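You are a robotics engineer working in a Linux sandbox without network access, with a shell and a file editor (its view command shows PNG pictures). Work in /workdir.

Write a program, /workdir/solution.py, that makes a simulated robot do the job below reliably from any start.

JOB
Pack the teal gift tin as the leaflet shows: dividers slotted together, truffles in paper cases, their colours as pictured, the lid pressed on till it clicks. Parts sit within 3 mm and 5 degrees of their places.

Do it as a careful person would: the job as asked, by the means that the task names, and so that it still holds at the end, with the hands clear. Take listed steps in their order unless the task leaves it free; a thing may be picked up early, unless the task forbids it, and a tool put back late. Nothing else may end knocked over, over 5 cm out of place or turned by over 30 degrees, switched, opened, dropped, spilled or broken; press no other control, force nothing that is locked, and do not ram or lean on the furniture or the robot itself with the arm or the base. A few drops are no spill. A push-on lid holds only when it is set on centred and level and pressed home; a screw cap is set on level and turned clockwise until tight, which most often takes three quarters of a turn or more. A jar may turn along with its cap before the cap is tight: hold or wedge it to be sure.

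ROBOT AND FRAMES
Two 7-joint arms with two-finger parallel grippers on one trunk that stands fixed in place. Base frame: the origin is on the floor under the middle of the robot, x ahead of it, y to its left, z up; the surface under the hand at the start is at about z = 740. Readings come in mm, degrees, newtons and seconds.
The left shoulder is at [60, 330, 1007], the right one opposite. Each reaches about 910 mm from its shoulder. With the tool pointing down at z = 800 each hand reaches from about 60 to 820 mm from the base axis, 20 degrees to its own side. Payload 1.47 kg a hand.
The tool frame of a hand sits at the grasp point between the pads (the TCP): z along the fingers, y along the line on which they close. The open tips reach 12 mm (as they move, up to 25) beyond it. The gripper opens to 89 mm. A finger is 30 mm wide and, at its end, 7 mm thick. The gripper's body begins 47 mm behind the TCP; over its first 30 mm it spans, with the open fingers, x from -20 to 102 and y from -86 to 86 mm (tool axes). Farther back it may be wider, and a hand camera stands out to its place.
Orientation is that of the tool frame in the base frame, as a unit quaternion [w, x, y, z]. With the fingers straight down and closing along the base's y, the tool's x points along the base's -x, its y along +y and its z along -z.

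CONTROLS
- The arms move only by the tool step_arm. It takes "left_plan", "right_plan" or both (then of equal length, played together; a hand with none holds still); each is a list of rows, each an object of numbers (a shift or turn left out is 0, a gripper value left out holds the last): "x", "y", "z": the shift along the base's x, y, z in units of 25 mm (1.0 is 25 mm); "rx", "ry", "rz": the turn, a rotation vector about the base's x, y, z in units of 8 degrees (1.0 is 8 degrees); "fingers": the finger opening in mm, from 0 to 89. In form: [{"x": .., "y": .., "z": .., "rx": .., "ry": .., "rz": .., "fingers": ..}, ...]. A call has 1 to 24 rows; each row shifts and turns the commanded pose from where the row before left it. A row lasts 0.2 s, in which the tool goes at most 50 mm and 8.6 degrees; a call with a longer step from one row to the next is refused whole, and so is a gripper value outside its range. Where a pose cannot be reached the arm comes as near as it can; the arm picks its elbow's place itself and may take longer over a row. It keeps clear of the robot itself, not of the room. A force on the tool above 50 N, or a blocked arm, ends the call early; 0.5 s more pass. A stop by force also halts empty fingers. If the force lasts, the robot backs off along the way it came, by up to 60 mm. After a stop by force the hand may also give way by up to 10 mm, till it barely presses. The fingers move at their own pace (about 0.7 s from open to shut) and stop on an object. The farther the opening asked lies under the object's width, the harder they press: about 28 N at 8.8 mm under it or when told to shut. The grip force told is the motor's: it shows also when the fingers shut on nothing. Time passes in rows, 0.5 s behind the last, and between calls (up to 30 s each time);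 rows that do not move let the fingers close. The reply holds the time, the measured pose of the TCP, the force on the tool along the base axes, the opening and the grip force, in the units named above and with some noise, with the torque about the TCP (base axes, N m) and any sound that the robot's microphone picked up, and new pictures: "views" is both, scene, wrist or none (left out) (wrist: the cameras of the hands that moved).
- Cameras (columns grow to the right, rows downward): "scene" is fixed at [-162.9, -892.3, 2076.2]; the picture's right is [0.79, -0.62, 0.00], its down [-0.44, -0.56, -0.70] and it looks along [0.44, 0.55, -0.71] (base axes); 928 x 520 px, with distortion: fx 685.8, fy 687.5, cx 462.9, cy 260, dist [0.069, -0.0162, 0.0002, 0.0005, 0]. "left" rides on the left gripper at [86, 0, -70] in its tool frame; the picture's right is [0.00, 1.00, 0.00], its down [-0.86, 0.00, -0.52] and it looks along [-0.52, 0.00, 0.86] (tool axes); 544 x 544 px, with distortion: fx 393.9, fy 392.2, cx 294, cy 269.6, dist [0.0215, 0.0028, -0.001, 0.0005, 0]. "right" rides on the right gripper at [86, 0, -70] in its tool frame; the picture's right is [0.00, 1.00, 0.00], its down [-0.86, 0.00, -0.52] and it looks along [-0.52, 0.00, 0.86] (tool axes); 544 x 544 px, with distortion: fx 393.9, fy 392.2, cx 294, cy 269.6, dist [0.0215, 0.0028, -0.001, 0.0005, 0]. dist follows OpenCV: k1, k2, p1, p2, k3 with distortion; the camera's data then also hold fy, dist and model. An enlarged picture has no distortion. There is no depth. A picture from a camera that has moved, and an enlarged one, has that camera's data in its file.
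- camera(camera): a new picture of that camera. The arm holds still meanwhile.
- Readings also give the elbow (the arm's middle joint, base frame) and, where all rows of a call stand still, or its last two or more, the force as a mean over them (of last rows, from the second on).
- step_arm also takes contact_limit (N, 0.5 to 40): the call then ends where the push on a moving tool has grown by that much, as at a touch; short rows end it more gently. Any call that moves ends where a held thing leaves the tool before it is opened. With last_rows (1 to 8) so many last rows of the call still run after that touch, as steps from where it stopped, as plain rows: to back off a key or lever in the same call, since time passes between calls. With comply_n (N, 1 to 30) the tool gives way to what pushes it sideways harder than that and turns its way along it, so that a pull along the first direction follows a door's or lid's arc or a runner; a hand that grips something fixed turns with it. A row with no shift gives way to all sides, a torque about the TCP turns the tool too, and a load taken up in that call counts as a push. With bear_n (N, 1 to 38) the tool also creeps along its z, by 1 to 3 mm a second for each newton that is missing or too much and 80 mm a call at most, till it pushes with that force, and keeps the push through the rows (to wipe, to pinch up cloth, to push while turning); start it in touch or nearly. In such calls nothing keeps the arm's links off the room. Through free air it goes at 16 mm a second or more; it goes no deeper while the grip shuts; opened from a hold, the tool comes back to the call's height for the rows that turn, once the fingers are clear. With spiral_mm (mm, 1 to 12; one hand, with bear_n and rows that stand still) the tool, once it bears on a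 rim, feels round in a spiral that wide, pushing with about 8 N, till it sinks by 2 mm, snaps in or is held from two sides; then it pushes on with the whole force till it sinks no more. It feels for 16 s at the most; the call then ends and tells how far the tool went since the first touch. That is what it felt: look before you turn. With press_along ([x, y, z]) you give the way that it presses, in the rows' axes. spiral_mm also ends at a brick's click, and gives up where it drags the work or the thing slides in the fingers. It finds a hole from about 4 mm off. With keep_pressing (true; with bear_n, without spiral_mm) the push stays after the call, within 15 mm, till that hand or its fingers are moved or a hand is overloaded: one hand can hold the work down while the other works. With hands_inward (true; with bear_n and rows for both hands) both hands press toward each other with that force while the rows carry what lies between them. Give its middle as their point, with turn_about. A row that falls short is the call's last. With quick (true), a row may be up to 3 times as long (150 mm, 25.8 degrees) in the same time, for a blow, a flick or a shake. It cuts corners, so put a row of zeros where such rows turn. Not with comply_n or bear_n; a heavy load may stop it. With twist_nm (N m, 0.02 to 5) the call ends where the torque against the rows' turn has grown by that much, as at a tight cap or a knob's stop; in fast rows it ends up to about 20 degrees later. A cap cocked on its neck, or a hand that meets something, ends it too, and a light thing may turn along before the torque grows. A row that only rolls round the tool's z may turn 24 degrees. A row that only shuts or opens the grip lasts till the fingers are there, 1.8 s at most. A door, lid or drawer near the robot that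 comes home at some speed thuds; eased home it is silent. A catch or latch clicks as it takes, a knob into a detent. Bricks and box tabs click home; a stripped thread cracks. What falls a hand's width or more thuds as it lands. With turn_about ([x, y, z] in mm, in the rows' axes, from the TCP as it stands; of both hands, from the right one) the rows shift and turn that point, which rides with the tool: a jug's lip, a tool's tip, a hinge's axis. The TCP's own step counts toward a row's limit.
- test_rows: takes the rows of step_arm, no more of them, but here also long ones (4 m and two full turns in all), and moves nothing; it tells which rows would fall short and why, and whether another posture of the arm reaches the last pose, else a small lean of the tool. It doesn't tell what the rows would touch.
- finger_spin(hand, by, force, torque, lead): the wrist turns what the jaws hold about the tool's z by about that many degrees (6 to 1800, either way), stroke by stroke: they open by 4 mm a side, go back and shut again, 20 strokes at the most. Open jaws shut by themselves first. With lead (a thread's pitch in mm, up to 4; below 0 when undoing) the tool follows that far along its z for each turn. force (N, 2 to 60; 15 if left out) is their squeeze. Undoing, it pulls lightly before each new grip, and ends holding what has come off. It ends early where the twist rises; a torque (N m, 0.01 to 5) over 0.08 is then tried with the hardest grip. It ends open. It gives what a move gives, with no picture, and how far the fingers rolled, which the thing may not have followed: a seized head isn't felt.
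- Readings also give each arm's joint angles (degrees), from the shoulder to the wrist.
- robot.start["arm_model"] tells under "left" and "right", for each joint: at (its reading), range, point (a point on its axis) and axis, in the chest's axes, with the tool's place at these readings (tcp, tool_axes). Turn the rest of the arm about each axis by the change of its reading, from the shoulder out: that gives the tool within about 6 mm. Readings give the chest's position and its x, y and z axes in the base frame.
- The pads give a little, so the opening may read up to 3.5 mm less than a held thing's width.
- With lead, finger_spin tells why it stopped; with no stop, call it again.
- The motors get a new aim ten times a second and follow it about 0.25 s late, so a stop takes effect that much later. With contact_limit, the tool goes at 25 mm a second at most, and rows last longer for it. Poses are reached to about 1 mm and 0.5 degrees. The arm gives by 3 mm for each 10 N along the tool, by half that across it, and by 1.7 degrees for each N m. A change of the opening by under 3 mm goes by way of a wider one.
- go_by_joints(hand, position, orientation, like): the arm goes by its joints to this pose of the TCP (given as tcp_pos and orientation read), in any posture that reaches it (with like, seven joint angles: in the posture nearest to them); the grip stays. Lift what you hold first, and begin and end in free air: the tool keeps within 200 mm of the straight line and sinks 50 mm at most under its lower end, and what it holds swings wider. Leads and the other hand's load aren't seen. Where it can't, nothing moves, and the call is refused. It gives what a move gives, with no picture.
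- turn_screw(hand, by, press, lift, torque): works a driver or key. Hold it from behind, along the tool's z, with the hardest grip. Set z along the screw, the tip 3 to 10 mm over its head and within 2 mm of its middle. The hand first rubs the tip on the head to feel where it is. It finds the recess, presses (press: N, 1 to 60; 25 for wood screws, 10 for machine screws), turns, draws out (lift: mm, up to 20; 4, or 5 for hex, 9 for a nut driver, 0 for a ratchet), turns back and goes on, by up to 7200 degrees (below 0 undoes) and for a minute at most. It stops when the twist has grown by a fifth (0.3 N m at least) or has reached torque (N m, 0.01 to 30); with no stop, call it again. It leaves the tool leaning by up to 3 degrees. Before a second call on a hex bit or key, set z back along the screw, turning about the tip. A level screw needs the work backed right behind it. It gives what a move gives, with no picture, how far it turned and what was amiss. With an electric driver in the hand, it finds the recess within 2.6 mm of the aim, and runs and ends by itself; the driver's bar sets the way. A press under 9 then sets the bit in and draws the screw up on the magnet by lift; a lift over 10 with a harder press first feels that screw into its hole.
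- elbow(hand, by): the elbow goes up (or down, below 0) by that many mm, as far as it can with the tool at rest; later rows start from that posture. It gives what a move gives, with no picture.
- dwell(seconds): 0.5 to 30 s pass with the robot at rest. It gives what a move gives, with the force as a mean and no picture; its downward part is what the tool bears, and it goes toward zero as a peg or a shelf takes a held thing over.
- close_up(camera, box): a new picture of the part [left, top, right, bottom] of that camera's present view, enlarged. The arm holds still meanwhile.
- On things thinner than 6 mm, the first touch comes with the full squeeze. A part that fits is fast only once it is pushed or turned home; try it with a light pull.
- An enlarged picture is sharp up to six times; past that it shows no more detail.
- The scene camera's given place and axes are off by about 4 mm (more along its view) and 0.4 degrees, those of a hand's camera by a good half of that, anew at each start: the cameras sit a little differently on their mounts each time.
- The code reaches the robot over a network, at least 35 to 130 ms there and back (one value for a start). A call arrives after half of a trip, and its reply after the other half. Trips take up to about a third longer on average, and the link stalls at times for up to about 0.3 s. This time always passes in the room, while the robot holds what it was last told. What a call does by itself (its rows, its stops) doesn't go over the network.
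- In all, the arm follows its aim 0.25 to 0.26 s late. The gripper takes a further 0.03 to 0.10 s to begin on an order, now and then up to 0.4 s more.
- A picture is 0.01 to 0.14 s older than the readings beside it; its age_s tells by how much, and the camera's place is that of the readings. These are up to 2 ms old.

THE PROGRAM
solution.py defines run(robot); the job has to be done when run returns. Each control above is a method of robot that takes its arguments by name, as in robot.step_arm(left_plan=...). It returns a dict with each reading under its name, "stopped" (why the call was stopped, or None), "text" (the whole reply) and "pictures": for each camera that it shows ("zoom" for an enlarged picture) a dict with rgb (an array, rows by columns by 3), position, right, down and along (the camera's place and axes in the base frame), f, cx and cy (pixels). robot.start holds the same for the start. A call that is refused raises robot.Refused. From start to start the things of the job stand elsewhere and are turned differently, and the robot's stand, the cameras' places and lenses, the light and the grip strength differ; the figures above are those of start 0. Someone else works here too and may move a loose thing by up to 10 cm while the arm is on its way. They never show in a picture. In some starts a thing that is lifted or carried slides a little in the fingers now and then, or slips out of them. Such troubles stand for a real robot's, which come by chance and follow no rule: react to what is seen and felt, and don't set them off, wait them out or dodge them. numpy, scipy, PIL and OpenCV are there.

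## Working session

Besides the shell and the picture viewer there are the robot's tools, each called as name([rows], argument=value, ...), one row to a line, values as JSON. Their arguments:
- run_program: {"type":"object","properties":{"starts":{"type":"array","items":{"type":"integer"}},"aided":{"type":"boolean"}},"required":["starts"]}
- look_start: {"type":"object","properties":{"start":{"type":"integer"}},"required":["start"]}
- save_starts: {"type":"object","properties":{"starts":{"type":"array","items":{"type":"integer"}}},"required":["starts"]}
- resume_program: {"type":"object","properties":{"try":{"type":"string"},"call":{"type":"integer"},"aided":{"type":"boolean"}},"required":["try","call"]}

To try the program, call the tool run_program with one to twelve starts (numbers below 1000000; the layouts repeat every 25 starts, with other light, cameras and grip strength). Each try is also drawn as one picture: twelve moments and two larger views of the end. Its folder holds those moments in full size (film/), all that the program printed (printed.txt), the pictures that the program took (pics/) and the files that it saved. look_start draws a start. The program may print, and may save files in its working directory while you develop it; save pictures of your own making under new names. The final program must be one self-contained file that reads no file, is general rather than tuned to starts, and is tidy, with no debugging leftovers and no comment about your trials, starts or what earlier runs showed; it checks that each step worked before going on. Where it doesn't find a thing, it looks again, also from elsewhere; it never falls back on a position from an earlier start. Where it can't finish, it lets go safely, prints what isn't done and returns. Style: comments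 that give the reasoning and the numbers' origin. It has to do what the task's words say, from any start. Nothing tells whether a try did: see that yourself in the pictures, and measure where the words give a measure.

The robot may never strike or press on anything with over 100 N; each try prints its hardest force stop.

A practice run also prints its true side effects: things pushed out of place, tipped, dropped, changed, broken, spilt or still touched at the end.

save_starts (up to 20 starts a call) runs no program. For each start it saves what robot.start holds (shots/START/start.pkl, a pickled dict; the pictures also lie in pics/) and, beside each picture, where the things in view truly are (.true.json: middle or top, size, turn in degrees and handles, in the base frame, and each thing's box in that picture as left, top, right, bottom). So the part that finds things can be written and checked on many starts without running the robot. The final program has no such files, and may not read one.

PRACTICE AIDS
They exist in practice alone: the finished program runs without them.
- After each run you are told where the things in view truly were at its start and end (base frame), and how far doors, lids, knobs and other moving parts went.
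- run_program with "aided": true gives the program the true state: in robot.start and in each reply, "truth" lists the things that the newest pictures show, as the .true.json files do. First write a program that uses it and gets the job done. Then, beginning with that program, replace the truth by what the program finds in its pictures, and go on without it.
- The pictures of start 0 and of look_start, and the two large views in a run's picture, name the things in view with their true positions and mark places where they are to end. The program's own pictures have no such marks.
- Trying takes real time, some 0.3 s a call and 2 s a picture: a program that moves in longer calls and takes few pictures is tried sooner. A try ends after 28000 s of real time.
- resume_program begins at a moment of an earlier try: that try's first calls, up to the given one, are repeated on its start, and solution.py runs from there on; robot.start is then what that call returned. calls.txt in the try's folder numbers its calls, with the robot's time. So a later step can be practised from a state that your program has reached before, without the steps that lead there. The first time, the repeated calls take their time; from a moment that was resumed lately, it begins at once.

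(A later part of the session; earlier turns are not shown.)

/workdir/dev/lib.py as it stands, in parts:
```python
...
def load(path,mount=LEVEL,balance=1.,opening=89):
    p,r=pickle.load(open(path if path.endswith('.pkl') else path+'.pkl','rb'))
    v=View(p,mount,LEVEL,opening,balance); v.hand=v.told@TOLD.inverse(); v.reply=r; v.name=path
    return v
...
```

```bash
cd /workdir && grep -n "" runs/027_start0/log.txt | cut -c1-230 | sed -n '1,60p'
```

```text
1:   4.3 c1    = jump left <330.0,420.0,980.0 y0.0 t0.0> -> None 
2:   7.7 c2    = jump right <330.0,-420.0,980.0 y0.0 t0.0> -> None 
3:   7.7 c2    > find_tin 
4:   7.7 c2     > survey 
5:  23.9 c13    = survey -> None None v5
6:  32.8 c16   = find_tin -> None <588.4,-58.9,753.5 y0.5 t0.0> v6
7:  32.8 c16   > survey 
8:  54.9 c27   = survey -> None <588.4,-58.9,753.5 y0.5 t0.0> v11
9:  54.9 c27   = plan_tin  left <lambda> -> (<572.4,-58.9,753.5 y0.5 t0.0> 10.00) 
10:  54.9 c27   > move_tin  <572.4,-58.9,753.5 y0.5 t0.0> 10.00
11:  72.6 c30    = approach right <588.9,-112.4,812.8 y0.5 t0.0> -> -0.76 err [-0.4 -0.4]
12:  74.0 c31    = grip right 0 -> 2.90 25.5N
13:  77.4 c33    = push right tips [ 572.6 -112.5  797.7] short by -0.6
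14:  80.5 c35    = grip right 14 -> 13.90 0.1N
15:  80.5 c35   = move_tin -> None <572.4,-58.9,753.5 y0.5 t0.0> v11
16:  80.5 c35   > find_tin 
17:  84.6 c38   = find_tin -> None <572.1,-55.7,753.5 y0.6 t0.0> v12
18:  88.5 c39   > calibrate  right
19: 111.8 c53   = calibrate -> None [ 0.4   0.72 -1.86] [-0.06  0.24 -0.04] <571.8,-58.1,753.5 y0.6 t0.1> eye  TRUE tin [572.0, -59.0, 776.0] y-179.0 (est-true [-0.2  0.9]);
20: 111.8 c53   > calibrate  left
21: 121.0 c55    = jump right <330.0,-420.0,980.0 y0.0 t0.0> -> None 
22: 142.6 c67   = calibrate -> None [-1.02 -2.36  0.5 ] [0.05 0.23 0.22] <571.7,-58.4,753.3 y0.3 t0.1> eye  TRUE tin [572.0, -59.0, 776.0] y-179.0 (est-true [-0.3  0.6]);
23: 148.1 c69   = inspect  -> v026 TRUE tin [572.0, -59.0, 776.0] y-179.0 (est-true [-0.   0.4]);
24: 148.1 c69   = done the long divider v026 False None
25: 148.1 c69   > take the long divider
26: 153.4 c71    = spot_standing v027 (<795.1,175.4,771.0 y-90.3 t0.0> 0.94) TRUE long divider [795.0, 175.0, 771.0] y-90.0 t0
27: 168.3 c78    = approach left <791.7,175.4,799.0 y-90.3 t8.0> 13.00 -> 0.98 err [ 0.4 -0.1]
28: 169.9 c79    = grip left 0 -> 1.60 24.0N
29: 173.0 c81   = take -> left 
30: 173.0 c81   > insert the long divider left
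31: 176.5 c83    = follow_tin  left -> (True v028) <572.0,-58.4,753.3 y0.4 t0.1> TRUE long divider [570.0, -58.0, 844.0] y0.0 t0
32: 176.5 c83    > watch the long divider left <0.0,0.0,28.3 y0.0 t0.0>
33: 180.8 c85     = spot_held v029 (<570.2,-58.5,842.9 y0.5 t0.1> 0.71) TRUE long divider [570.0, -58.0, 843.0] y0.0 t0
34: 188.4 c86    = watch -> <0.1,-0.0,29.2 y-0.0 t0.0> 
35: 195.2 c91    = approach left <572.0,-58.4,843.4 y0.4 t0.1> 0.00 -> -0.82 err [ 0.1 -0.2]
36: 198.6 c92    = push left tips [571.7 -58.6 776.8] short by 0.3
37: 200.1 c93    = grip left 10 -> 9.90 0.0N
38: 205.8 c97   = inspect  -> v030 TRUE tin [572.0, -59.0, 776.0] y-179.0 (est-true [-0.2  0.7]); l[-1  1 19] y0 t0
39: 205.8 c97   = done the long divider v030 False skew -0.1 flush False
40: 205.8 c97   > press the long divider left
41: 209.6 c99    = follow_tin  left -> (True v031) <571.9,-57.9,753.3 y0.2 t0.1> TRUE gift tin [572.0, -59.0, 776.0] y-179.0 t0
42: 214.2 c101   = push left tips [625.3 -59.  786. ] short by 4.8
43: 220.2 c104   = push left tips [520.1 -59.5 786. ] short by 4.7
44: 225.9 c108  = inspect  -> v032 TRUE tin [572.0, -59.0, 776.0] y-179.0 (est-true [-0.1  0.7]); l[ 0  1 19] y0 t0
45: 225.9 c108  = done the long divider v032 True skew 0.0 flush True
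46: 225.9 c108  = done the first short divider v032 False None
47: 225.9 c108  > take the first short divider
48: 229.8 c110   = spot_standing v033 (<763.5,174.9,771.0 y-90.2 t0.0> 0.65) TRUE short divider [762.0, 175.0, 771.0] y-90.0 t5
49: 229.8 c110   > survey 
50: 250.4 c122   = survey -> None <571.9,-58.3,753.3 y0.2 t0.1> v38
51: 255.8 c124   = spot_standing v039 (<763.7,175.2,771.0 y-90.2 t0.0> 0.68) TRUE short divider [762.0, 175.0, 771.0] y-90.0 t5
52: 255.8 c124   > survey 
53: 276.0 c136   = survey -> None <571.9,-58.3,753.3 y0.2 t0.1> v44
54: 282.7 c139   = spot_standing v045 (<763.8,175.4,771.0 y-90.2 t0.0> 0.66) TRUE short divider [762.0, 175.0, 771.0] y-90.0 t5
55: 282.7 c139  ! take Lost('no divider is to be seen')
56: 286.1 c141  = inspect  -> v046 TRUE tin [572.0, -59.0, 776.0] y-179.0 (est-true [-0.3  0.5]); l[ 0  1 19] y0 t0
57: 286.1 c141  = done the first short divider v046 False None
58: 286.1 c141  > take the first short divider
59: 286.1 c141   > survey 
60: 305.8 c153   = survey -> None <571.7,-58.5,753.3 y0.3 t0.1> v51
```

View /workdir/runs/027_start0/film.png

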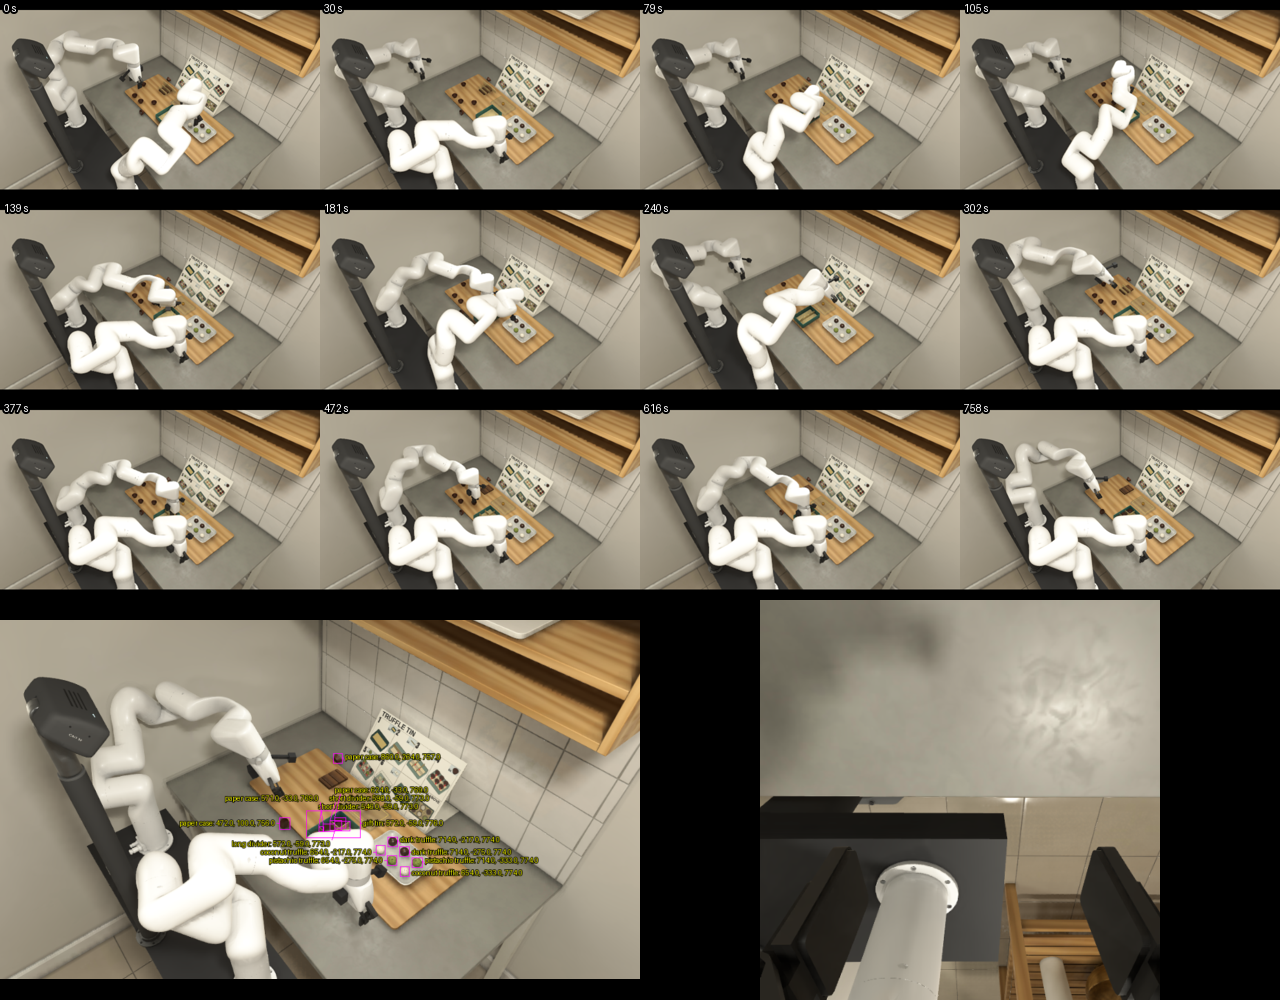

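```bash
cd /workdir && grep -n "" runs/027_start0/log.txt | cut -c1-260 | sed -n '61,72p'; echo ...; grep -n "paper case 5" runs/027_start0/log.txt | head -1;  awk '/take paper case 5/{f=1} f' runs/027_start0/log.txt | cut -c1-420 | head -30
```

```text
61: 311.3 c155   = spot_standing v052 (<763.6,174.7,771.0 y-90.2 t0.0> 0.72) TRUE short divider [762.0, 175.0, 771.0] y-90.0 t5
62: 325.7 c162   = approach left <763.7,198.7,799.3 y-90.2 t0.0> 13.00 -> 0.64 err [0.6 0.2]
63: 327.1 c163   = grip left 0 -> 1.70 24.3N
64: 330.4 c165  = take -> left 
65: 330.4 c165  > insert the first short divider left
66: 333.0 c167   = follow_tin  left -> (True v053) <571.6,-58.4,753.3 y0.2 t0.1> TRUE short divider [598.0, -57.0, 843.0] y-90.0 t0
67: 333.0 c167   > watch the first short divider left <24.0,0.0,28.3 y0.0 t0.0>
68: 338.4 c169    = spot_held v054 (<597.5,-57.5,842.8 y-89.8 t0.5> 0.83) TRUE short divider [598.0, -57.0, 843.0] y-90.0 t0
69: 345.4 c170   = watch -> <23.4,0.0,28.9 y0.0 t0.3> 
70: 352.2 c175   = approach left <597.6,-34.8,843.0 y-89.8 t0.2> 0.00 -> 0.79 err [-0.4  0.1]
71: 355.6 c176   = push left tips [597.8 -35.1 777.5] short by 0.8
72: 356.8 c177   = grip left 10 -> 10.20 0.0N
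...
151: 621.2 c330  = done paper case 5 v075 False None
 621.2 c330  > take paper case 5
 625.7 c332   = fit_case (v076) (<476.8,99.6,761.5 y179.2 t62.7> 0.85) TRUE paper case [465.0, 100.0, 756.0] y130.0 t72
 628.9 c334   = fit_case (v076 v077) (<474.7,99.6,756.0 y179.6 t67.9> 0.74) TRUE paper case [465.0, 100.0, 756.0] y130.0 t72
 628.9 c334   > fetch paper case 5 left <474.7,99.6,756.0 y179.6 t67.9>
 628.9 c334    = free_spot  left [458.  100.9 762.8] -> [592.  240.  753.5] 
 655.7 c340    = approach left <458.0,100.9,779.7 y175.8 t0.0> 22 -> -0.69 err [-0.5 -0.2]
 657.1 c341    = grip left 38 -> 41.50 8.1N
 668.4 c345    * stopped in row 3 (left hand): the arm was blocked (forearm on something outside); the commanded pose is now the measured one []
 668.4 c345   ! fetch Trouble('the left hand did not get to [492. 257. 848.]')
 668.4 c345  ! take Trouble('the left hand did not get to [492. 257. 848.]')
 678.9 c348  = approach left <458.1,101.4,780.3 y175.8 t0.0> -> -0.84 err [0.3 1.4]
 680.4 c349  = grip left 54 -> 53.80 0.1N
 688.9 c353  = inspect  -> v078 TRUE tin [572.0, -59.0, 776.0] y-179.0 (est-true [-0.2  0.6]); l[ 0  0 19] y0 t0 s[-26   0  19] y0 t1 s[26  0 20] y0 t2 pa[-1  1  9] pa[ 0  0 10] pa[-1  0  9] pa[ 1 -1  9]
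 688.9 c353  = done paper case 5 v078 False None
 688.9 c353  > take paper case 5
 701.3 c360   * stopped in row 10 (left hand): the arm was blocked (forearm on something outside); the commanded pose is now the measured one []
 701.3 c360  ! take Trouble('the left hand did not get to [330. 420. 980.]')
 705.4 c363  = inspect  -> v082 TRUE tin [572.0, -59.0, 776.0] y-179.0 (est-true [0.1 0.6]); l[ 0  0 19] y0 t0 s[-26   0  19] y0 t1 s[26  0 20] y0 t2 pa[-1  1  9] pa[ 0  0 10] pa[-1  0  9] pa[ 1 -1  9]
 705.4 c363  = done paper case 5 v082 False None
 705.4 c363  > take paper case 5
 711.7 c367   > survey 
 715.0 c368    * stopped in row 8 (left hand): the arm was blocked (forearm on something outside); the commanded pose is now the measured one []
 715.0 c368   ! survey Trouble('the left hand did not get to [330. 420. 980.]')
 715.0 c368  ! take Trouble('the left hand did not get to [330. 420. 980.]')
 717.6 c370  = inspect  -> v085 TRUE tin [572.0, -59.0, 776.0] y-179.0 (est-true [0.2 0.6]); l[ 0  0 19] y0 t0 s[-26   0  19] y0 t1 s[26  0 20] y0 t2 pa[-1  1  9] pa[ 0  0 10] pa[-1  0  9] pa[ 1 -1  9]
 717.6 c370  = done paper case 5 v085 False None
 717.6 c370  > take paper case 5
 717.6 c370   > survey 
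 722.2 c371    * stopped in row 7 (left hand): the arm was blocked (forearm on something outside); the commanded pose is now the measured one []
 722.2 c371   ! survey Trouble('the left hand did not get to [330. 420. 980.]')
```

```bash
cd /workdir && cat src/g_dividers.py; tail -25 runs/027_start0/calls.txt | cut -c1-200
```

```text
PINCH = 9.                                  # the fingertips go this far down a card
OFF_MIDDLE = {LONG: 0., SHORT: 24.}         # a short card is held beside its slot, so the fingers miss the long one


def pinched(length):
    """A card's pose in the frame of the hand that pinches it."""
    return Pose([OFF_MIDDLE[length], 0, tip_length(0) + CARD_HEIGHT / 2 - PINCH], NATURAL)


def both_ways(pose):
    return [pose, pose @ Pose([0, 0, 0], yawed(180))]


def holds_card(hand):
    return 0.8 < hand.width < 3.5


def holders(view, near, half):
    score, pose = spot_holder(view, near, half - 40)
    return [(score, pose.p)] if score > 0.45 else []


class Divider:
    """A step: one card goes into the tin. The long one slides into the end ribs, a short one onto its slot."""

    def __init__(self, table, name, length, x, yaw):
        self.table, self.name, self.length = table, name, length
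        self.place = Pose([x, 0, TIN_FLOOR + CARD_HEIGHT / 2], yawed(yaw))
        self.card, self.inserted, self.flush, self.skew_limit = None, False, False, 2.

    @property
    def seat(self):
        return self.table.tin @ self.place

    def done(self, view):
        pose, share = spot_standing(view, self.seat.p, self.length, 4, self.seat.yaw + np.arange(-20, 20.1, 0.8))
        self.card = pose if share > 0.5 else None
        if self.flush and (self.card is None or abs(self.skew) < self.skew_limit):
            self.skew_limit = 3.5
            return True
        return False

    @property
    def skew(self):
        return wrap(self.card.yaw - self.seat.yaw, 180)

    def work(self):
        if self.card is None and not self.inserted:
            self.insert(self.take())
        elif not self.flush:
            self.press(self.table.station(self.table.busy))
        else:
            self.straighten(self.table.station(self.table.busy))

    def examine(self, p):
        hand = self.table.station(self.table.nearest(p)[0])
        view = hand.look_down(p, 250, 120)
        score, holder = spot_holder(view, p, 30)
        if score > 0.5:
            card, share = spot_standing(view, holder.p + 5.5 * UP, self.length, 42, holder.yaw + np.arange(-6, 6.1, 0.6))
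            if share > 0.7:
                return hand, card

    def take(self):
        """Pinch the card in its holder. To reach a far one the hand leans about the card's length."""
        hand, card = self.table.find('divider', holders, self.examine, keep=True)
        side = np.sign(card.into(hand.chain.shoulder)[1])
        top = Pose([0, 0, CARD_HEIGHT / 2 - PINCH], np.eye(3))
        grasps = [way @ pinched(self.length).inverse() for lean in range(0, 28, 2) for way in both_ways(
            card @ top @ Pose([0, 0, 0], turn([-side * lean, 0, 0])) @ top.inverse())]
        grasp = next((grasp for grasp in grasps if hand.reaches(grasp, raised(grasp), grasp.shifted(15 * UP))), None)
        if grasp is None:
            raise Trouble('the holder is out of reach')
        hand.travel(raised(grasp), fingers=14)
        if hand.approach(grasp, PINCH + 4) < 3:
            hand.grip(0)
        if not holds_card(hand):
            hand.release(14)
            raise Trouble('the fingers missed the card')
        hand.lift(10)
        return hand

    def watch(self, hand, held):
        """The hand's own camera sees the card edge on, so the other one tells how it sits in the fingers.

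        It looks from 60 degrees off the vertical, to have the teal wall behind the card and not the card-like floor.
        """
        viewer, card = self.table.other(hand), hand.pose @ held
        away = hand.chain.azimuth(card.p)
        for aside in (0, 15, -15, 30, -30, 45, -45):
            for yaw in (card.yaw + aside + 90, card.yaw + aside - 90):
                pose = viewer.vantage(card.p, 265, yaw, 60)
                if abs(wrap(yaw - away)) < 120 and viewer.reaches(pose):
                    viewer.travel(pose, fingers=89)
                    view = viewer.look(card.p - 15 * UP, 115)
                    fit([view], tin_outline, self.table.tin, np.zeros(6), [3, 1.5], mount_slack=[1, 1, 1, 0, 0, 0])
                    card, share = spot_held(view, card, self.length, hand.pose)
                    viewer.park()
                    return hand.pose.inverse() @ card if share > 0.35 else held
        return held

    def insert(self, hand):
        """A card has half a millimetre of play at each end, so the hand gives way to the rim, ribs and slots."""
        held, drop = pinched(self.length), TIN_RIM - TIN_FLOOR
        for bias in (0, 0, 0.8, -0.8, 0, 1.5, -1.5, 0):
            def goal():
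                return min((way @ held.inverse() for way in both_ways(self.seat.nudged([bias, 0, 0, 0, 0, 0]))),
                           key=lambda pose: abs(wrap(pose.yaw - hand.chain.azimuth(pose.p) - 3)))
            hand.travel(goal().shifted((drop + 32) * UP))
            hand.check(holds_card(hand))
            if not self.table.follow_tin(hand)[0]:
                continue
            held = self.watch(hand, held)
            hand.move(goal().shifted((drop + 20) * UP))
            if hand.approach(goal().shifted((drop + 3) * UP), 0.) < 2:
                hand.shift(-(drop + 3) * UP, step=3, touch=7, give=1)
            missing = hand.pose.p[2] - goal().p[2]
            if missing < (19 if self.length == LONG else 15):       # ribs or slot have it; the rest is pressed home
                hand.release()
                self.inserted = True
                return
            hand.shift((drop + 10 - missing) * UP, step=5)
        raise Trouble('the card will not go in')

    def press(self, hand):
        """Press on both halves with shut fingers; where they stop tells whether the card is down."""
        reach, stops = (52 if self.length == LONG else 26), []
        R = tool(hand.outward(self.seat.p, (self.seat.yaw + 90, self.seat.yaw - 90))[0])
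        hand.travel(raised(at_tips(self.seat.out([reach, 0, 0]), R)), fingers=0)
        if not self.table.follow_tin(hand)[0]:
            return
        for x in (reach, -reach):
            goal = at_tips(self.seat.out([x, 0, CARD_HEIGHT / 2]), R)
            hand.move(goal.shifted(28 * UP))
            hand.move(goal.shifted(-4 * UP), step=3, touch=7)
            stops.append(hand.pose.p[2] - goal.p[2])
            hand.shift((28 - stops[-1]) * UP)
        self.inserted, self.flush = max(stops) > -2.5, np.abs(stops).max() < 1.8

    def straighten(self, hand):
        """Nothing but its slot holds a short card, so it can swivel. A pinch brings it into line with the pads."""
        way = min(both_ways(self.seat), key=lambda way: abs(wrap(way.yaw - hand.chain.azimuth(way.p))))
        grasp = at_tips(way.out([-28, 0, CARD_HEIGHT / 2 - 5]), tool(way.yaw))
        hand.travel(raised(grasp), fingers=min(10 + 1.6 * abs(self.skew), 34))
        if self.table.follow_tin(hand)[0] and hand.approach(grasp, 7) < 2:
            hand.settle(grasp.p)
            hand.grip(0)
            hand.release(8)
363 705.5 s close_up
364 710.1 s step_arm
365 710.2 s close_up
366 711.7 s step_arm
367 711.9 s close_up
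368 715.0 s step_arm
369 717.6 s step_arm
370 717.8 s close_up
371 722.2 s step_arm
372 724.3 s step_arm
373 724.4 s close_up
374 729.5 s step_arm
375 731.6 s step_arm
376 731.7 s close_up
377 736.2 s step_arm
378 738.2 s step_arm
379 738.3 s close_up
380 742.2 s step_arm
381 745.6 s step_arm
382 746.8 s step_arm
383 746.9 s close_up
384 751.5 s step_arm
385 753.5 s step_arm
386 753.6 s close_up
387 758.1 s step_arm
```

```bash
cd /workdir && for s in 4 11 13; do echo == $s; grep -E "truffle|watch|\* |!" runs/027_start$s/log.txt | grep -v -E "inspect|examine|> (take|put)|= take|follow_tin|False None|divider" | cut -c1-190; done; awk '/> take truffle 1/{f=1} f' runs/027_start4/log.txt | head -16 | cut -c1-200
```

```text
== 4
 163.2 c78    = watch -> <-0.1,-0.0,28.2 y-0.0 t0.0> 
 236.6 c118   = watch -> <21.5,-0.0,30.1 y-0.0 t0.6> 
 314.0 c161   = watch -> <23.0,-0.0,29.4 y-0.0 t1.3> 
 806.0 c474   = watch truffle 1 (pistachio) right v070 [-0.2 -0.  24.3] -> None (0.84 [ 0.6 -0.  -0. ] pistachio) TRUE [ 0.3 -0.7  0. ]
 822.6 c486  = done truffle 1 (pistachio) v071 False pistachio [-1.   2.6 -0.2  0.6]
 822.6 c486  > nudge truffle 1 (pistachio) right
 842.6 c498  = done truffle 1 (pistachio) v073 True pistachio [-1.   0.2  0.2 -1.8]
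 885.3 c525   = watch truffle 2 (coconut) right v076 [-0.  -0.  23.7] -> None (0.79 [ 1.1  0.  -0. ] coconut) TRUE [0.6 0.  0.3]
 900.1 c535  = done truffle 2 (coconut) v077 True coconut [ 0.2 -0.2 -0.2 -1.4]
 935.6 c556   = watch truffle 3 (dark) right v080 [-0.2  0.  25.3] -> None (0.80 [ 0.2  0.  -0. ] dark) TRUE [ 0.5  0.4 -0.3]
 957.5 c572  = done truffle 3 (dark) v081 True dark [-0.2 -0.2 -1.  -1.4]
 995.0 c597   = watch truffle 4 (dark) right v084 [-0.3 -0.  23.8] -> None (0.97 [ 1.3 -0.  -0. ] dark) TRUE [ 0.8  0.4 -0.4]
1009.1 c607  = done truffle 4 (dark) v085 True dark [-0.2 -1.   0.2 -0.2]
1050.6 c635   = watch truffle 5 (coconut) right v088 [-1.1 -0.  24.3] -> None (0.95 [ 0.5 -0.   0. ] coconut) TRUE [ 0.1  0.5 -0.3]
1070.3 c649  = done truffle 5 (coconut) v089 True coconut [ 0.2 -0.6 -0.2 -1.4]
1111.4 c677   = watch truffle 6 (pistachio) right v092 [ 0.3 -0.  24.7] -> None (0.95 [ 0.8  0.  -0. ] pistachio) TRUE [0.3 0.1 0.3]
1130.8 c691  = done truffle 6 (pistachio) v093 True pistachio [ 0.6 -0.6  0.2 -0.6]
1185.1 c719   * None ['heard: snap']
== 11
 142.1 c65    = watch -> <0.8,0.0,28.6 y-0.0 t0.2> 
 210.9 c103   = watch -> <23.5,-0.0,28.3 y0.0 t0.4> 
 276.4 c137   = watch -> <22.0,0.0,30.1 y0.0 t0.3> 
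 581.8 c336   = watch truffle 1 (pistachio) right v059 [ 0.4  0.  24. ] -> None (0.91 [1.5 0.  0. ] pistachio) TRUE [-0.  -0.4  0.4]
 606.4 c355  = done truffle 1 (pistachio) v060 True pistachio [ 0.2 -0.6  0.2 -0.6]
 635.1 c371   = watch truffle 2 (coconut) right v063 [-0.4 -0.  23.5] -> None (0.50 [ 0.2  0.  -0. ] coconut) TRUE [ 2.3 -0.2 -5.7]
 653.2 c384  = done truffle 2 (coconut) v064 False coconut [ 2.6 -0.6  1.   0.6]
 653.2 c384  > nudge truffle 2 (coconut) right
 675.6 c397  = done truffle 2 (coconut) v066 True coconut [ 0.6 -1.  -0.6 -0.2]
 706.1 c415   = watch truffle 3 (dark) right v069 [-0.1  0.  23.9] -> None (0.83 [ 1.8  0.  -0. ] dark) TRUE [-0.3  0.2  0.5]
 729.7 c433  = done truffle 3 (dark) v070 True dark [ 1.  -0.6  0.2  0.2]
 768.5 c460   = watch truffle 4 (dark) right v073 [-0.3  0.  24.7] -> None (0.94 [2.3 0.  0. ] dark) TRUE [ 0.3 -0.4  0. ]
 785.3 c472  = done truffle 4 (dark) v074 True dark [ 1.  -1.   0.6 -0.6]
 815.5 c493   = watch truffle 5 (coconut) right v077 [ 0.1  0.  23.8] -> None (0.51 [2.5 0.  0. ] coconut) TRUE [0.4 0.1 0.3]
 827.9 c501  = done truffle 5 (coconut) v078 True coconut [ 0.6 -0.2  0.6  0.2]
 862.7 c525   = watch truffle 6 (pistachio) right v081 [ 0.2  0.  24.6] -> None (0.68 [1.4 0.  0. ] pistachio) TRUE [ 0.  -0.3 -0.1]
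 874.5 c533  = done truffle 6 (pistachio) v082 True pistachio [0.6 0.2 0.2 0.6]
 923.1 c557   * None ['heard: snap']
== 13
 141.2 c63    = watch -> <-1.2,-0.0,29.0 y0.0 t0.1> 
 220.3 c107   = watch -> <25.4,-0.0,26.9 y0.0 t1.4> 
 310.7 c156   = watch -> <24.9,0.0,29.4 y-0.0 t0.4> 
 616.1 c344   * SLIP at [569.7, 25.0, 802.6] [329.9, -420.1, 980.3]
 616.1 c344   * stopped in row 3 (left hand): the held thing left the tool; the commanded pose is now the measured one []
 696.7 c392   = watch truffle 1 (pistachio) right v064 [ 0.1 -0.  23.6] -> None (0.82 [ 1.3 -0.  -0. ] pistachio) TRUE [0.6 0.1 0. ]
 714.7 c404  = done truffle 1 (pistachio) v065 True pistachio [-1.   0.6 -0.6 -0.6]
 753.2 c425   = watch truffle 2 (coconut) right v068 [-0.4 -0.  23.8] -> None (0.95 [ 1.3 -0.  -0. ] coconut) TRUE [ 0.5 -0.  -0.5]
 770.4 c436  = done truffle 2 (coconut) v069 True coconut [-1.4 -0.2 -1.   0.2]
 809.9 c459   = watch truffle 3 (dark) right v072 [-0.2  0.  23.4] -> None (0.83 [ 0.3 -0.   0. ] dark) TRUE [-0.1  0.1  0.1]
 831.6 c474  = done truffle 3 (dark) v073 True dark [-0.6  0.2  0.2 -0.2]
 864.2 c494   = watch truffle 4 (dark) right v076 [ 0.1  0.  24. ] -> None (0.95 [ 1.8 -0.   0. ] dark) TRUE [ 0.9 -0.   0.4]
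 886.1 c509  = done truffle 4 (dark) v077 False dark [ 2.2 -2.2  2.2 -2.2]
 886.1 c509  > nudge truffle 4 (dark) right
 904.7 c520  = done truffle 4 (dark) v079 True dark [-0.2  0.2  0.2  0.2]
 932.7 c536   = watch truffle 5 (coconut) right v082 [-0.4 -0.  23.3] -> None (1.00 [1. 0. 0.] coconut) TRUE [0.4 0.3 0.3]
 950.0 c547  = done truffle 5 (coconut) v083 True coconut [-0.6 -0.2 -0.2 -0.2]
 977.7 c563   = watch truffle 6 (pistachio) right v086 [ 0.   0.  24.1] -> None (0.87 [ 1.3 -0.   0. ] pistachio) TRUE [ 0.5  0.5 -0.2]
 998.0 c577  = done truffle 6 (pistachio) v087 True pistachio [-1.   0.6 -0.6 -0.6]
1055.2 c605   * None ['heard: snap']
 773.4 c451  > take truffle 1 (pistachio) right [ 603.5 -225.3  774.3] arr
 786.0 c459   = approach right <603.5,-225.3,798.2 y10.9 t0.0> 18 -> -0.11 err [ 0.4 -0.3]
 792.2 c464   = grip right 28.50 -> 31.70 8.1N
 793.6 c465   = grip right 35.70 -> 36.10 0.0N
 795.0 c466   = grip right 30.90 -> 31.60 1.5N
 798.1 c468  = take -> (right [-0.2 -0.  24.3]) 
 798.1 c468  > put truffle 1 (pistachio) right [-0.2 -0.  24.3]
 806.0 c474   = follow_tin  right -> (True v070) <502.3,8.8,753.5 y-65.1 t0.1> TRUE pistachio truffle [505.0, 68.0, 834.0] y74.0 t0
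 806.0 c474   = watch truffle 1 (pistachio) right v070 [-0.2 -0.  24.3] -> None (0.84 [ 0.6 -0.  -0. ] pistachio) TRUE [ 0.3 -0.7  0. ]
 816.4 c481   = approach right <504.3,67.3,816.1 y24.9 t0.0> 6 -> -0.01 err [ 0.1 -0.1]
 817.6 c482   = grip right 35.00 -> 34.70 0.0N
 822.6 c486  = inspect  -> v071 TRUE tin [503.0, 9.0, 776.0] y-65.0 (est-true [-0.5 -0.5]); l[ 0  1 19] y0 t0 s[-26   0  20] y1 t0 s[26  0 19] y0 t0 pa[ 0  0 10] pa[ 1  0 10] pa[ 1 -1  9] pa[ 0  0 10]
 822.6 c486  = done truffle 1 (pistachio) v071 False pistachio [-1.   2.6 -0.2  0.6]
 822.6 c486  > nudge truffle 1 (pistachio) right
 827.9 c488   = follow_tin  right -> (True v072) <502.2,8.6,753.5 y-65.1 t0.1> TRUE pistachio truffle [504.0, 69.0, 777.0] y73.0 t0
 834.6 c492   = approach right <503.0,69.5,815.3 y20.6 t0.0> 5 -> 0.17 err [ 0.3 -0.3]
```

```bash
cd /workdir && cat src/d_things.py
```

```text
# Heights in the base frame and the parts' sizes (mm), measured with the hand cameras and by touch.
COUNTER, BOARD, DISH = 739.5, 753.5, 759.
TIN_FLOOR, TIN_RIM = 6., 45.                # over the tin's foot
CARD_HEIGHT, CARD_THICK = 26., 1.8
LONG, SHORT = 155., 103.
CASE_FOOT, CASE_FLOOR, CASE_RIM = 13.5, 14.2, 20.7      # radii
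CASE_HEIGHT = 19.
TRUFFLE, TRUFFLE_STANDS = 16.2, 15.3        # its radius, and its middle over its flat foot
TRUFFLE_SEAT = 16.7                         # its middle over the foot of its case
LID_TOP, KNOB_TOP = 12.5, 34.               # over the edge of the lid's skirt
LID_SEAT = 33.5                             # that edge over the tin's foot, when the lid is home

# Fingertips travel at this height: a part hangs up to 24 mm under them, and the tin is the tallest thing.
CLEAR = BOARD + TIN_RIM + 36
CAMERA_SLANT = 31.2                         # degrees between a hand camera's view and the fingers

# Each camera is balanced so that the board has this colour; the dish and the counter are then grey.
WOOD = np.array([179., 147., 105.])


def ramp(value, zero, one):
    return np.clip((value - zero) / (one - zero), 0, 1)


def plum(r, g, b):
    """Free of light and shade: cases 0.15, grey 0, wood -0.14, card and gold -0.21 or less, pistachio -0.7."""
    return np.log(r * b / g ** 2)


def green_lead(r, g, b):
    return g - r


def cocoa(r, g, b):
    return plum(r + 12, g + 12, b + 12) + 0.25 * np.log((r + 12) / (g + 12)) - 0.06 * np.log(g + 25)


def gilt(r, g, b):
    return np.log(g) - 2 * plum(r + 15, g + 15, b + 15)


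def colour(r, g, b):
    return np.dstack([np.log(g + 25), 2.5 * np.log((r + 25) / (g + 25)), 2.5 * np.log((b + 25) / (g + 25))])


def light(r, g, b):
    return np.log(g + 15)


def shade(r, g, b):
    return -light(r, g, b)


def nutty(r, g, b):
    return -plum(r + 12, g + 12, b + 12)


def teal(r, g, b):
    return ramp(np.log(g / r), 0.16, 0.32) * (b > 0.65 * g)


def brown(r, g, b):
    """Cases, dark truffles and the holder, also where they mirror a lamp."""
    reddish = np.maximum(ramp(np.log(r / g), 0.05, 0.12), ramp(plum(r, g, b), 0.03, 0.08))
    return ramp(plum(r, g, b), -0.08, -0.02) * reddish * ramp(g, 135, 105)


def wood(r, g, b):
    return ramp(np.log(r / g), 0.05, 0.09) * ramp(np.log(r / b), 0.12, 0.2) * ramp(g, 60, 80) * (1 - brown(r, g, b))


def ground(r, g, b):
    """The board or the grey counter; the dish and the leaflet's paper are brighter."""
    return np.maximum(wood(r, g, b), ramp(np.abs(np.log(r / b)) + np.abs(np.log(r / g)), 0.25, 0.15) * ramp(g, 175, 150))


def card(r, g, b):
    return ramp(np.log(r / g), 0.16, 0.12) * ramp(np.log(r / g), -0.05, -0.01) * ramp(np.log(g / b), 0.1, 0.18)


def white_balance(picture):
    pixels = picture['rgb'][::4, ::4].reshape(-1, 3) + 1.
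    r, g, b = pixels.T
    wooden = (r > 1.1 * g) & (g > 1.25 * b) & (g > np.median(g))
    if wooden.mean() < 0.02:
        raise Trouble('the board is not in view')
    return WOOD / np.median(pixels[wooden], 0)


def level(view, kind, near, z, half, step, unseen=0.):
    """A signal as it would lie on a level square at height z, and that square's points."""
    points = grid([near[0], near[1], z], half, step)
    return np.where(view.sees(points), view.at(kind, points), unseen), points


def edge_map(view, points, seen=True):
    """A function that tells how plainly an edge lies across a direction at each point of a grid, from -1 to 1."""
    image, seen = view.at(colour, points), view.sees(points) & seen
    dy, dx = (ndimage.gaussian_filter(image, (0.8, 0.8, 0), order=order) for order in ((1, 0, 0), (0, 1, 0)))

    def across(way):
        change, rest = (np.linalg.norm(c * dx + s * dy, axis=-1) for c, s in (way[:2], (-way[1], way[0])))
        return np.tanh((change - rest) / 0.025) * seen
    return across


def ridges(view, near, z, half, step):
    """Thin bright yellowish lines: the cards' top edges and the lid's gold frame."""
    points = grid([near[0], near[1], z], half, step)
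    size = 2 * int(3.5 / step) + 1
    image = cv2.morphologyEx(view.at(gilt, points), cv2.MORPH_TOPHAT, np.ones((size, size), np.uint8))
    return np.where(view.sees(points), ramp(image, 0.04, 0.2), 0.3), points


# The tin. Its frame lies under the middle of its foot, with x along its length.

def tin_outline(eye, empty=False):
    """The rim is a 3 mm bead. Its outer side shows, but where the teal wall lies behind that, its inner side."""
    rim = rectangle(79.5, 53.5, TIN_RIM - 1.5, corner=8)
    beyond = np.sum((eye - rim[:, :3]) * rim[:, 6:9], 1)
    rim = np.vstack([rim[beyond < 0], inward(rim[beyond > 30])])
    side = unit(np.cross(rim[:, 3:6], rim[:, :3] - eye))
    rim[:, :3] += 1.5 * side * np.sign(np.sum(side * rim[:, 6:9], 1))[:, None]
    if empty:
        floor = rectangle(75.5, 49.5, TIN_FLOOR, corner=8)
        rim = np.vstack([rim, inward(floor[np.sum((eye - floor[:, :3]) * floor[:, 6:9], 1) < -25])])
    return [(rim, green_lead, 12)]


def spot_tin(view, near, half):
    image, points = level(view, teal, near, BOARD + TIN_RIM, half + 90, 2., unseen=0.3)
    marks = [(rectangle(79, 53, 0), 1), (rectangle(86, 60, 0), -0.5), (rectangle(97, 71, 0), -0.25),
             (rectangle(40, 14, 0), -0.25)]
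    _, pose = search(image - 0.3, points, marks, range(-90, 90, 3), half)
    # Till it is calibrated a camera may be 7 mm off along its view, so the height is left free in the fit.
    pose, share = fit([view], tin_outline, Pose(pose.p - TIN_RIM * UP, pose.R), [9, 9, 7, 0, 0, 5], [6, 3, 1.5])
    return pose.shifted((BOARD - pose.p[2]) * UP), share


# The dividers. A card's frame lies in its middle, with x along its length and z toward its top edge.

def top_edge(length):
    strip = rectangle(length / 2 - 2, CARD_THICK / 2 + 0.25, CARD_HEIGHT / 2, spacing=1.)     # blur widens it
    return lambda eye: [(strip, gilt, 0.05)]


def spot_holder(view, near, half):
    """The dividers' holder is a dark block of 68 by 96 by 12 mm; the cards run along its x."""
    image, points = level(view, brown, near, BOARD + 12, half + 60, 2., unseen=0.3)
    marks = [(rectangle(30, 44, 0), 0.5), (rectangle(20, 22, 0), 0.5), (rectangle(42, 56, 0), -1)]
    return search(image - 0.3, points, marks, range(-90, 90, 3), half)


def spot_standing(view, near, length, half, yaws):
    """A card that stands with its middle about `near`."""
    image, points = ridges(view, near, near[2] + CARD_HEIGHT / 2, half + length / 2 + 12, 0.8)
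    line = segment([-length / 2, 0, 0], [length / 2, 0, 0], UP, 0.8)
    past = np.vstack([segment([s * (length / 2 + 1), 0, 0], [s * (length / 2 + 10), 0, 0], UP, 0.8) for s in (1, -1)])
    score, pose = search(image, points, [(line, 1), (past, -0.3)], yaws, half)
    pose, share = fit([view], top_edge(length), Pose(pose.p - CARD_HEIGHT / 2 * UP, pose.R), [0.5, 2, 0, 0, 0, 2], [1.5, 2])
    return pose, min(share, score)


def card_face(length):
    """The long edges, ends and slots of a card's face, in a frame with y toward its top edge.

    Slots are 2.5 mm wide: two run down from the long card's top edge, one up from the short card's bottom edge.
    """
    x, y = length / 2, CARD_HEIGHT / 2
    slots, way = ((-26, 26), 1) if length == LONG else ((0,), -1)
    return [np.vstack(parts) for parts in (
        [segment([3 - x, s * y, 0], [x - 3, s * y, 0], [0, s, 0], 1.) for s in (1, -1)],
        [segment([s * x, 3 - y, 0], [s * x, y - 3, 0], [s, 0, 0], 0.8) for s in (1, -1)],
        [segment([at + s * 1.25, way, 0], [at + s * 1.25, way * 10, 0], [-s, 0, 0], 0.8) for at in slots for s in (1, -1)])]


def spot_face(view, expected, length, half, turns, hidden=None):
    """A card that may be `half` mm off and turned by one of `turns` in the plane where it is expected."""
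    face = Pose([0, np.sign(expected.into(view.camera.p)[1]) * CARD_THICK / 2, 0], turn([90, 0, 0]))
    plane, points, parts = expected @ face, grid([0, 0, 0], length / 2 + half + 5, 0.8), card_face(length)
    edges = edge_map(view, plane.out(points), True if hidden is None else ~hidden(plane.out(points)))
    _, found = search(edges, points, list(zip(parts, (0.5, 0.3, 0.2))), turns, half)
    samples = np.vstack(parts)
    if hidden is not None:
        samples = samples[~hidden((plane @ found).out(samples[:, :3]))]
    pose, share = fit([view], lambda eye: [(samples, colour, 0.05)], plane @ found, [1.5, 1.5, 0, 0, 0, 1.5], [1., 1.])
    return pose @ face.inverse(), share


def spot_held(view, expected, length, holder):
    """A card that another hand pinches. It can only have slid and turned in the plane between the pads."""
    def hidden(points):
        return (np.abs(holder.into(points)[..., 0]) < 19) & (holder.into(points)[..., 2] < tip_length(0) + 5)
    return spot_face(view, expected, length, 20, np.arange(-30, 30.1, 1.), hidden)


# The paper cases. A case's frame lies under the middle of its foot, with z toward its mouth.

def case_outline(eye):
    foot, rim = circle(CASE_FOOT), circle(CASE_RIM, CASE_HEIGHT)
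    wall = unit(rim[:, :3] - foot[:, :3])
    normal = np.cross(foot[:, 3:6], wall)
    facing = np.sum(normal * (eye - foot[:, :3]), 1)
    parts = [rim[(facing > 0) != (eye[2] > CASE_HEIGHT)], foot[(facing > 0) != (eye[2] < 0)]]
    for i in np.flatnonzero(facing * np.roll(facing, 1) < 0):
        i -= abs(facing[i - 1]) < abs(facing[i])
        parts.append(segment(foot[i, :3], rim[i, :3], normal[i]))
    samples = np.vstack(parts)
    samples[:, 6:9] = samples[:, :3] - CASE_HEIGHT / 2 * UP
    # Through the mouth the floor shows as a pale disc. Its edge is crisp, whereas the pleated rim is a zigzag.
    disc = circle(CASE_FLOOR, 1.)
    at_mouth = disc[:, :3] + (eye - disc[:, :3]) * CASE_HEIGHT / max(eye[2], 1e-3)
    disc = disc[np.linalg.norm(at_mouth[:, :2], axis=1) < CASE_RIM - 2.5]
    return [(samples, cocoa, 0.03)] + [(disc, colour, 0.08)] * (len(disc) > 0)


def spot_cases(view, near, half):
    image, points = level(view, brown, near, BOARD + 10, half + 30, 2.)
    score = match(image, 2., [(circle(5), 0.3), (circle(11), 0.4), (circle(15), 0.3), (circle(28), -1)])
    clear = match(level(view, ground, near, BOARD, half + 30, 2., unseen=1.)[0], 2., [(circle(28), 1)])
    return peaks(cv2.GaussianBlur(score * ramp(clear, 0.15, 0.6), (0, 0), 1), points, 0.4, 16)


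def fit_case(views, middle, grounds=(BOARD, COUNTER)):
    """Try the case upright, then mouth down and lying every way round; a lying case's middle is 16 mm up."""
    standing = [(tilt, 0, ground + CASE_HEIGHT / 2) for tilt in (0, 180) for ground in grounds]
    lying = [(tilt, yaw, np.mean(grounds) + 16) for tilt in (40, 72) for yaw in range(0, 360, 45)]
    best = (LEVEL, 0.)
    for ways, loose in ((standing, 0), (lying, 1)):
        for tilt, yaw, z in ways:
            R = yawed(yaw) @ turn([0, tilt, 0])
            p = views[0].on_level(views[0].project(middle), z)[0] - R[:, 2] * CASE_HEIGHT / 2
            slack = [5, 5, 5 * loose, 20 * loose, 20 * loose, 0]
            pose, share = fit(views, case_outline, Pose(p, R), slack, [7, 4, 3])
            if share > best[1] + 0.05 * (tilt > 0) and (pose.tilt > 25 or not loose):
                best = (pose, share)
        if best[1] > 0.8 and best[0].tilt < 1:
            break
    return best


# The truffles are balls with a flat foot; a truffle's frame lies in its middle.

def truffle_outline(eye):
    ring, R = circle(TRUFFLE, TRUFFLE ** 2 / np.linalg.norm(eye)), swing_between(UP, unit(eye))
    return [((ring.reshape(-1, 3) @ R.T).reshape(-1, 9), colour, 0.05)]


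def flavour(view, p):
    """What the ball at p is, from its colour."""
    r, g, b = np.median(view.sample(view.rgb, view.project(p + np.vstack([circle(4), circle(9)])[:, :3])), 0)
    if plum(r, g, b) < -0.42 and g > 0.98 * r:
        return 'pistachio'
    if g < 100 and plum(r, g, b) > -0.03 and r > 1.05 * g:
        return 'dark'
    return 'coconut' if g > 90 and b > 0.78 * r else None


def roundness(view, near, radius, half, step):
    """How plainly a level circle shows round each point within `half` mm, and those points."""
    points, rim = grid(near, half + radius + 4, step), int((radius + 4) / step)
    score = match(edge_map(view, points), step, [(sample[None], 1 / 24) for sample in circle(radius, n=24)])
    return score[rim:-rim, rim:-rim], points[rim:-rim, rim:-rim]


def spot_truffles(view, near, half):
    """A coconut truffle hardly differs from the dish in colour, so all are sought by their round edges."""
    return [(mark, p, flavour(view, p)) for mark, p in peaks(*roundness(view, near, TRUFFLE, half, 1.5), 0.6, 18)]


def best_ring(view, kind, near, radius, half):
    """The middle of the level circle across which a signal drops best all round."""
    points, around = grid(near, half, 0.4).reshape(-1, 1, 3), circle(1, n=72)[:, :3]
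    drop = view.at(kind, points + (radius - 0.9) * around) - view.at(kind, points + (radius + 0.9) * around)
    return points[np.tanh(drop / 0.12).mean(1).argmax(), 0]


def spot_filling(view, floor):
    """The flavour of the truffle in a cell, its middle and the middle of its case's rim; None without a truffle.

    An empty case is as round and brown as a dark truffle, but shows the disc of its floor without a break.
    """
    ball, points = roundness(view, floor + TRUFFLE_SEAT * UP, TRUFFLE, 8, 0.6)
    kind = flavour(view, points.reshape(-1, 3)[ball.argmax()])
    if kind and ball.max() > 0.74 and (kind != 'dark' or roundness(view, floor + UP, CASE_FLOOR, 8, 0.6)[0].max() < 0.96):
        signal = {'dark': shade, 'coconut': light, 'pistachio': nutty}[kind]
        middle = best_ring(view, signal, floor + TRUFFLE_SEAT * UP, TRUFFLE - 0.3, 7)
        return kind, middle, best_ring(view, cocoa, middle + (CASE_HEIGHT - TRUFFLE_SEAT) * UP, CASE_RIM + 0.6, 3.2)


# The lid is clear, and shows by the gold frame on its top. Its frame lies under the middle of its skirt.

FRAME = [73.8, 47.8, 1.6]


def lid_outline(eye):
    x, y, half_width = FRAME
    return [(np.vstack([rectangle(x + half_width, y + half_width, LID_TOP, corner=6),
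                        inward(rectangle(x - half_width, y - half_width, LID_TOP, corner=3))]), gilt, 0.05)]


def spot_lid(view, near, z, half):
    image, points = ridges(view, near, z + LID_TOP, half + 90, 1.5)
    marks = [(rectangle(*FRAME[:2], 0), 1), (rectangle(FRAME[0] + 6, FRAME[1] + 6, 0), -0.5)]
    _, pose = search(image, points, marks, range(-90, 90, 2), half)
    return fit([view], lid_outline, Pose(pose.p - LID_TOP * UP, pose.R), [4, 4, 0, 0, 0, 3], [3, 1.5])
```

```bash
cd /workdir && grep -B8 -A8 "SLIP" runs/027_start13/log.txt | cut -c1-250; grep "inspect" runs/027_start11/log.txt | tail -3 | cut -c1-330;  grep "inspect" runs/027_start13/log.txt | tail -2 | cut -c1-330; python3 - <<'P'
import pickle
s=pickle.load(open('shots/0/start.pkl','rb')); print(s['arm_model']['left']['range'])
P
```

```text
 574.5 c318  > take paper case 6
 580.7 c321   = fit_case (v057) (<435.4,190.6,753.5 y0.0 t0.0> 0.96) TRUE paper case [436.0, 191.0, 763.0] y-129.0 t0
 595.0 c330   = approach left <435.4,190.6,793.3 y-1.7 t0.0> 6.50 -> -0.86 err [-1.3  0.3]
 596.4 c331   = grip left 14.00 -> 14.20 0.0N
 599.5 c333  = take -> left 
 599.5 c333  > put paper case 6 left
 601.8 c335   = follow_tin  left -> (True v058) <518.3,53.4,753.6 y-1.7 t0.1> TRUE paper case [571.0, 24.0, 830.0] y-128.0 t5
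 614.1 c343   = approach left <569.7,25.7,802.7 y-1.7 t0.0> 5 -> -0.45 err [ 0.  -0.6]
 616.1 c344   * SLIP at [569.7, 25.0, 802.6] [329.9, -420.1, 980.3]
 616.1 c344   * stopped in row 3 (left hand): the held thing left the tool; the commanded pose is now the measured one []
 616.1 c344   = grip left 0 -> 0.10 21.3N
 621.7 c348  = inspect  -> v059 TRUE tin [519.0, 54.0, 776.0] y-1.0 (est-true [-1.1 -0.8]); l[ 0 -1 20] y0 t0 s[-26  -1  19] y0 t3 s[26  0 20] y0 t4 pa[-1 -1  9] pa[-2  0  9] pa[ 4 -5 10] pa[-2 -1  9] pa[ 0 -1 10] pa[-1 -1 10]
 621.7 c348  = done paper case 6 v059 False [ 4.3 -4.9] t0
 621.7 c348  > centre paper case 6 left
 626.6 c350   = follow_tin  left -> (True v060) <518.0,53.5,753.6 y-1.8 t0.1> TRUE paper case [574.0, 21.0, 769.0] y-132.0 t0
 640.4 c359   = approach left <573.7,20.8,799.2 y-1.7 t0.0> 6.50 -> -0.95 err [0.7 0.2]
 641.9 c360   = grip left 14.00 -> 14.30 0.1N
 827.9 c501  = inspect  -> v078 TRUE tin [590.0, 60.0, 776.0] y-90.0 (est-true [-0.3 -1.2]); l[ 1  0 19] y0 t0 s[26  0 19] y0 t1 s[-26   0  20] y0 t0 pa[ 0  0 10] da[ 1  1 17] pa[ 0 -1  9] co[ 0  0 18] pa[0 0 9] pi[ 1  0 18] pa[ 0  0 10] pa[ 0  1 10] co[ 1  0 17] pa[ 0 -1  9] da[ 0  1 18]
 874.5 c533  = inspect  -> v082 TRUE tin [590.0, 59.0, 776.0] y-90.0 (est-true [-0.  -0.7]); l[ 0  0 19] y0 t0 s[26  0 19] y0 t0 s[-26   0  20] y0 t0 pa[-1  0 10] da[ 1  0 17] pa[ 0 -1  9] co[ 0  0 18] pa[0 0 9] pi[ 0  0 18] pa[-1  0 10] pi[-1  0 17] pa[ 0  0 10] co[ 1  0 17] pa[-1 -1  9] da[ 0  1 18]
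 929.1 c562  = inspect  -> v085 TRUE tin [590.0, 59.0, 776.0] y-90.0 (est-true [ 0.2 -0.5]); l[ 0  1 19] y0 t0 s[26  0 19] y0 t0 s[-26   1  20] y0 t0 pa[ 0  1 10] da[ 1  1 17] pa[0 0 9] co[ 0  1 18] pa[0 1 9] pi[ 1  0 18] pa[ 0  0 10] pi[ 0  1 17] pa[ 0  1 10] co[ 1  1 17] pa[0 0 9] da[ 0  1 18]
 998.0 c577  = inspect  -> v087 TRUE tin [518.0, 53.0, 776.0] y-1.0 (est-true [-0.3 -0. ]); l[ 0  0 19] y0 t0 s[-27  -1  19] y0 t0 s[26  1 20] y0 t0 pa[0 1 9] da[ 0  1 18] pa[-1  1  9] co[-1  1 17] pa[ 0  0 10] pi[-1  0 18] pa[0 1 9] pi[-1  1 17] pa[ 1  0 10] co[ 0  0 18] pa[ 0  0 10] da[ 1  1 17]
1064.3 c610  = inspect  -> v090 TRUE tin [518.0, 53.0, 776.0] y-1.0 (est-true [-0.5 -0.9]); l[ 0 -1 20] y0 t0 s[-27  -1  19] y0 t0 s[25  0 20] y0 t0 pa[0 0 9] da[ 0  0 18] pa[-1  0  9] co[-2  0 17] pa[ 0 -1 10] pi[ 0  0 18] pa[-1 -1  9] pi[-1 -1 17] pa[ 0 -1 10] co[ 0 -1 18] pa[ 0 -1 10] da[ 1  0 17]
[[-175.0, 175.0], [-116.0, 118.0], [-175.0, 175.0], [-3.0, 181.0], [-175.0, 175.0], [-95.0, 178.0], [-175.0, 175.0]]
```

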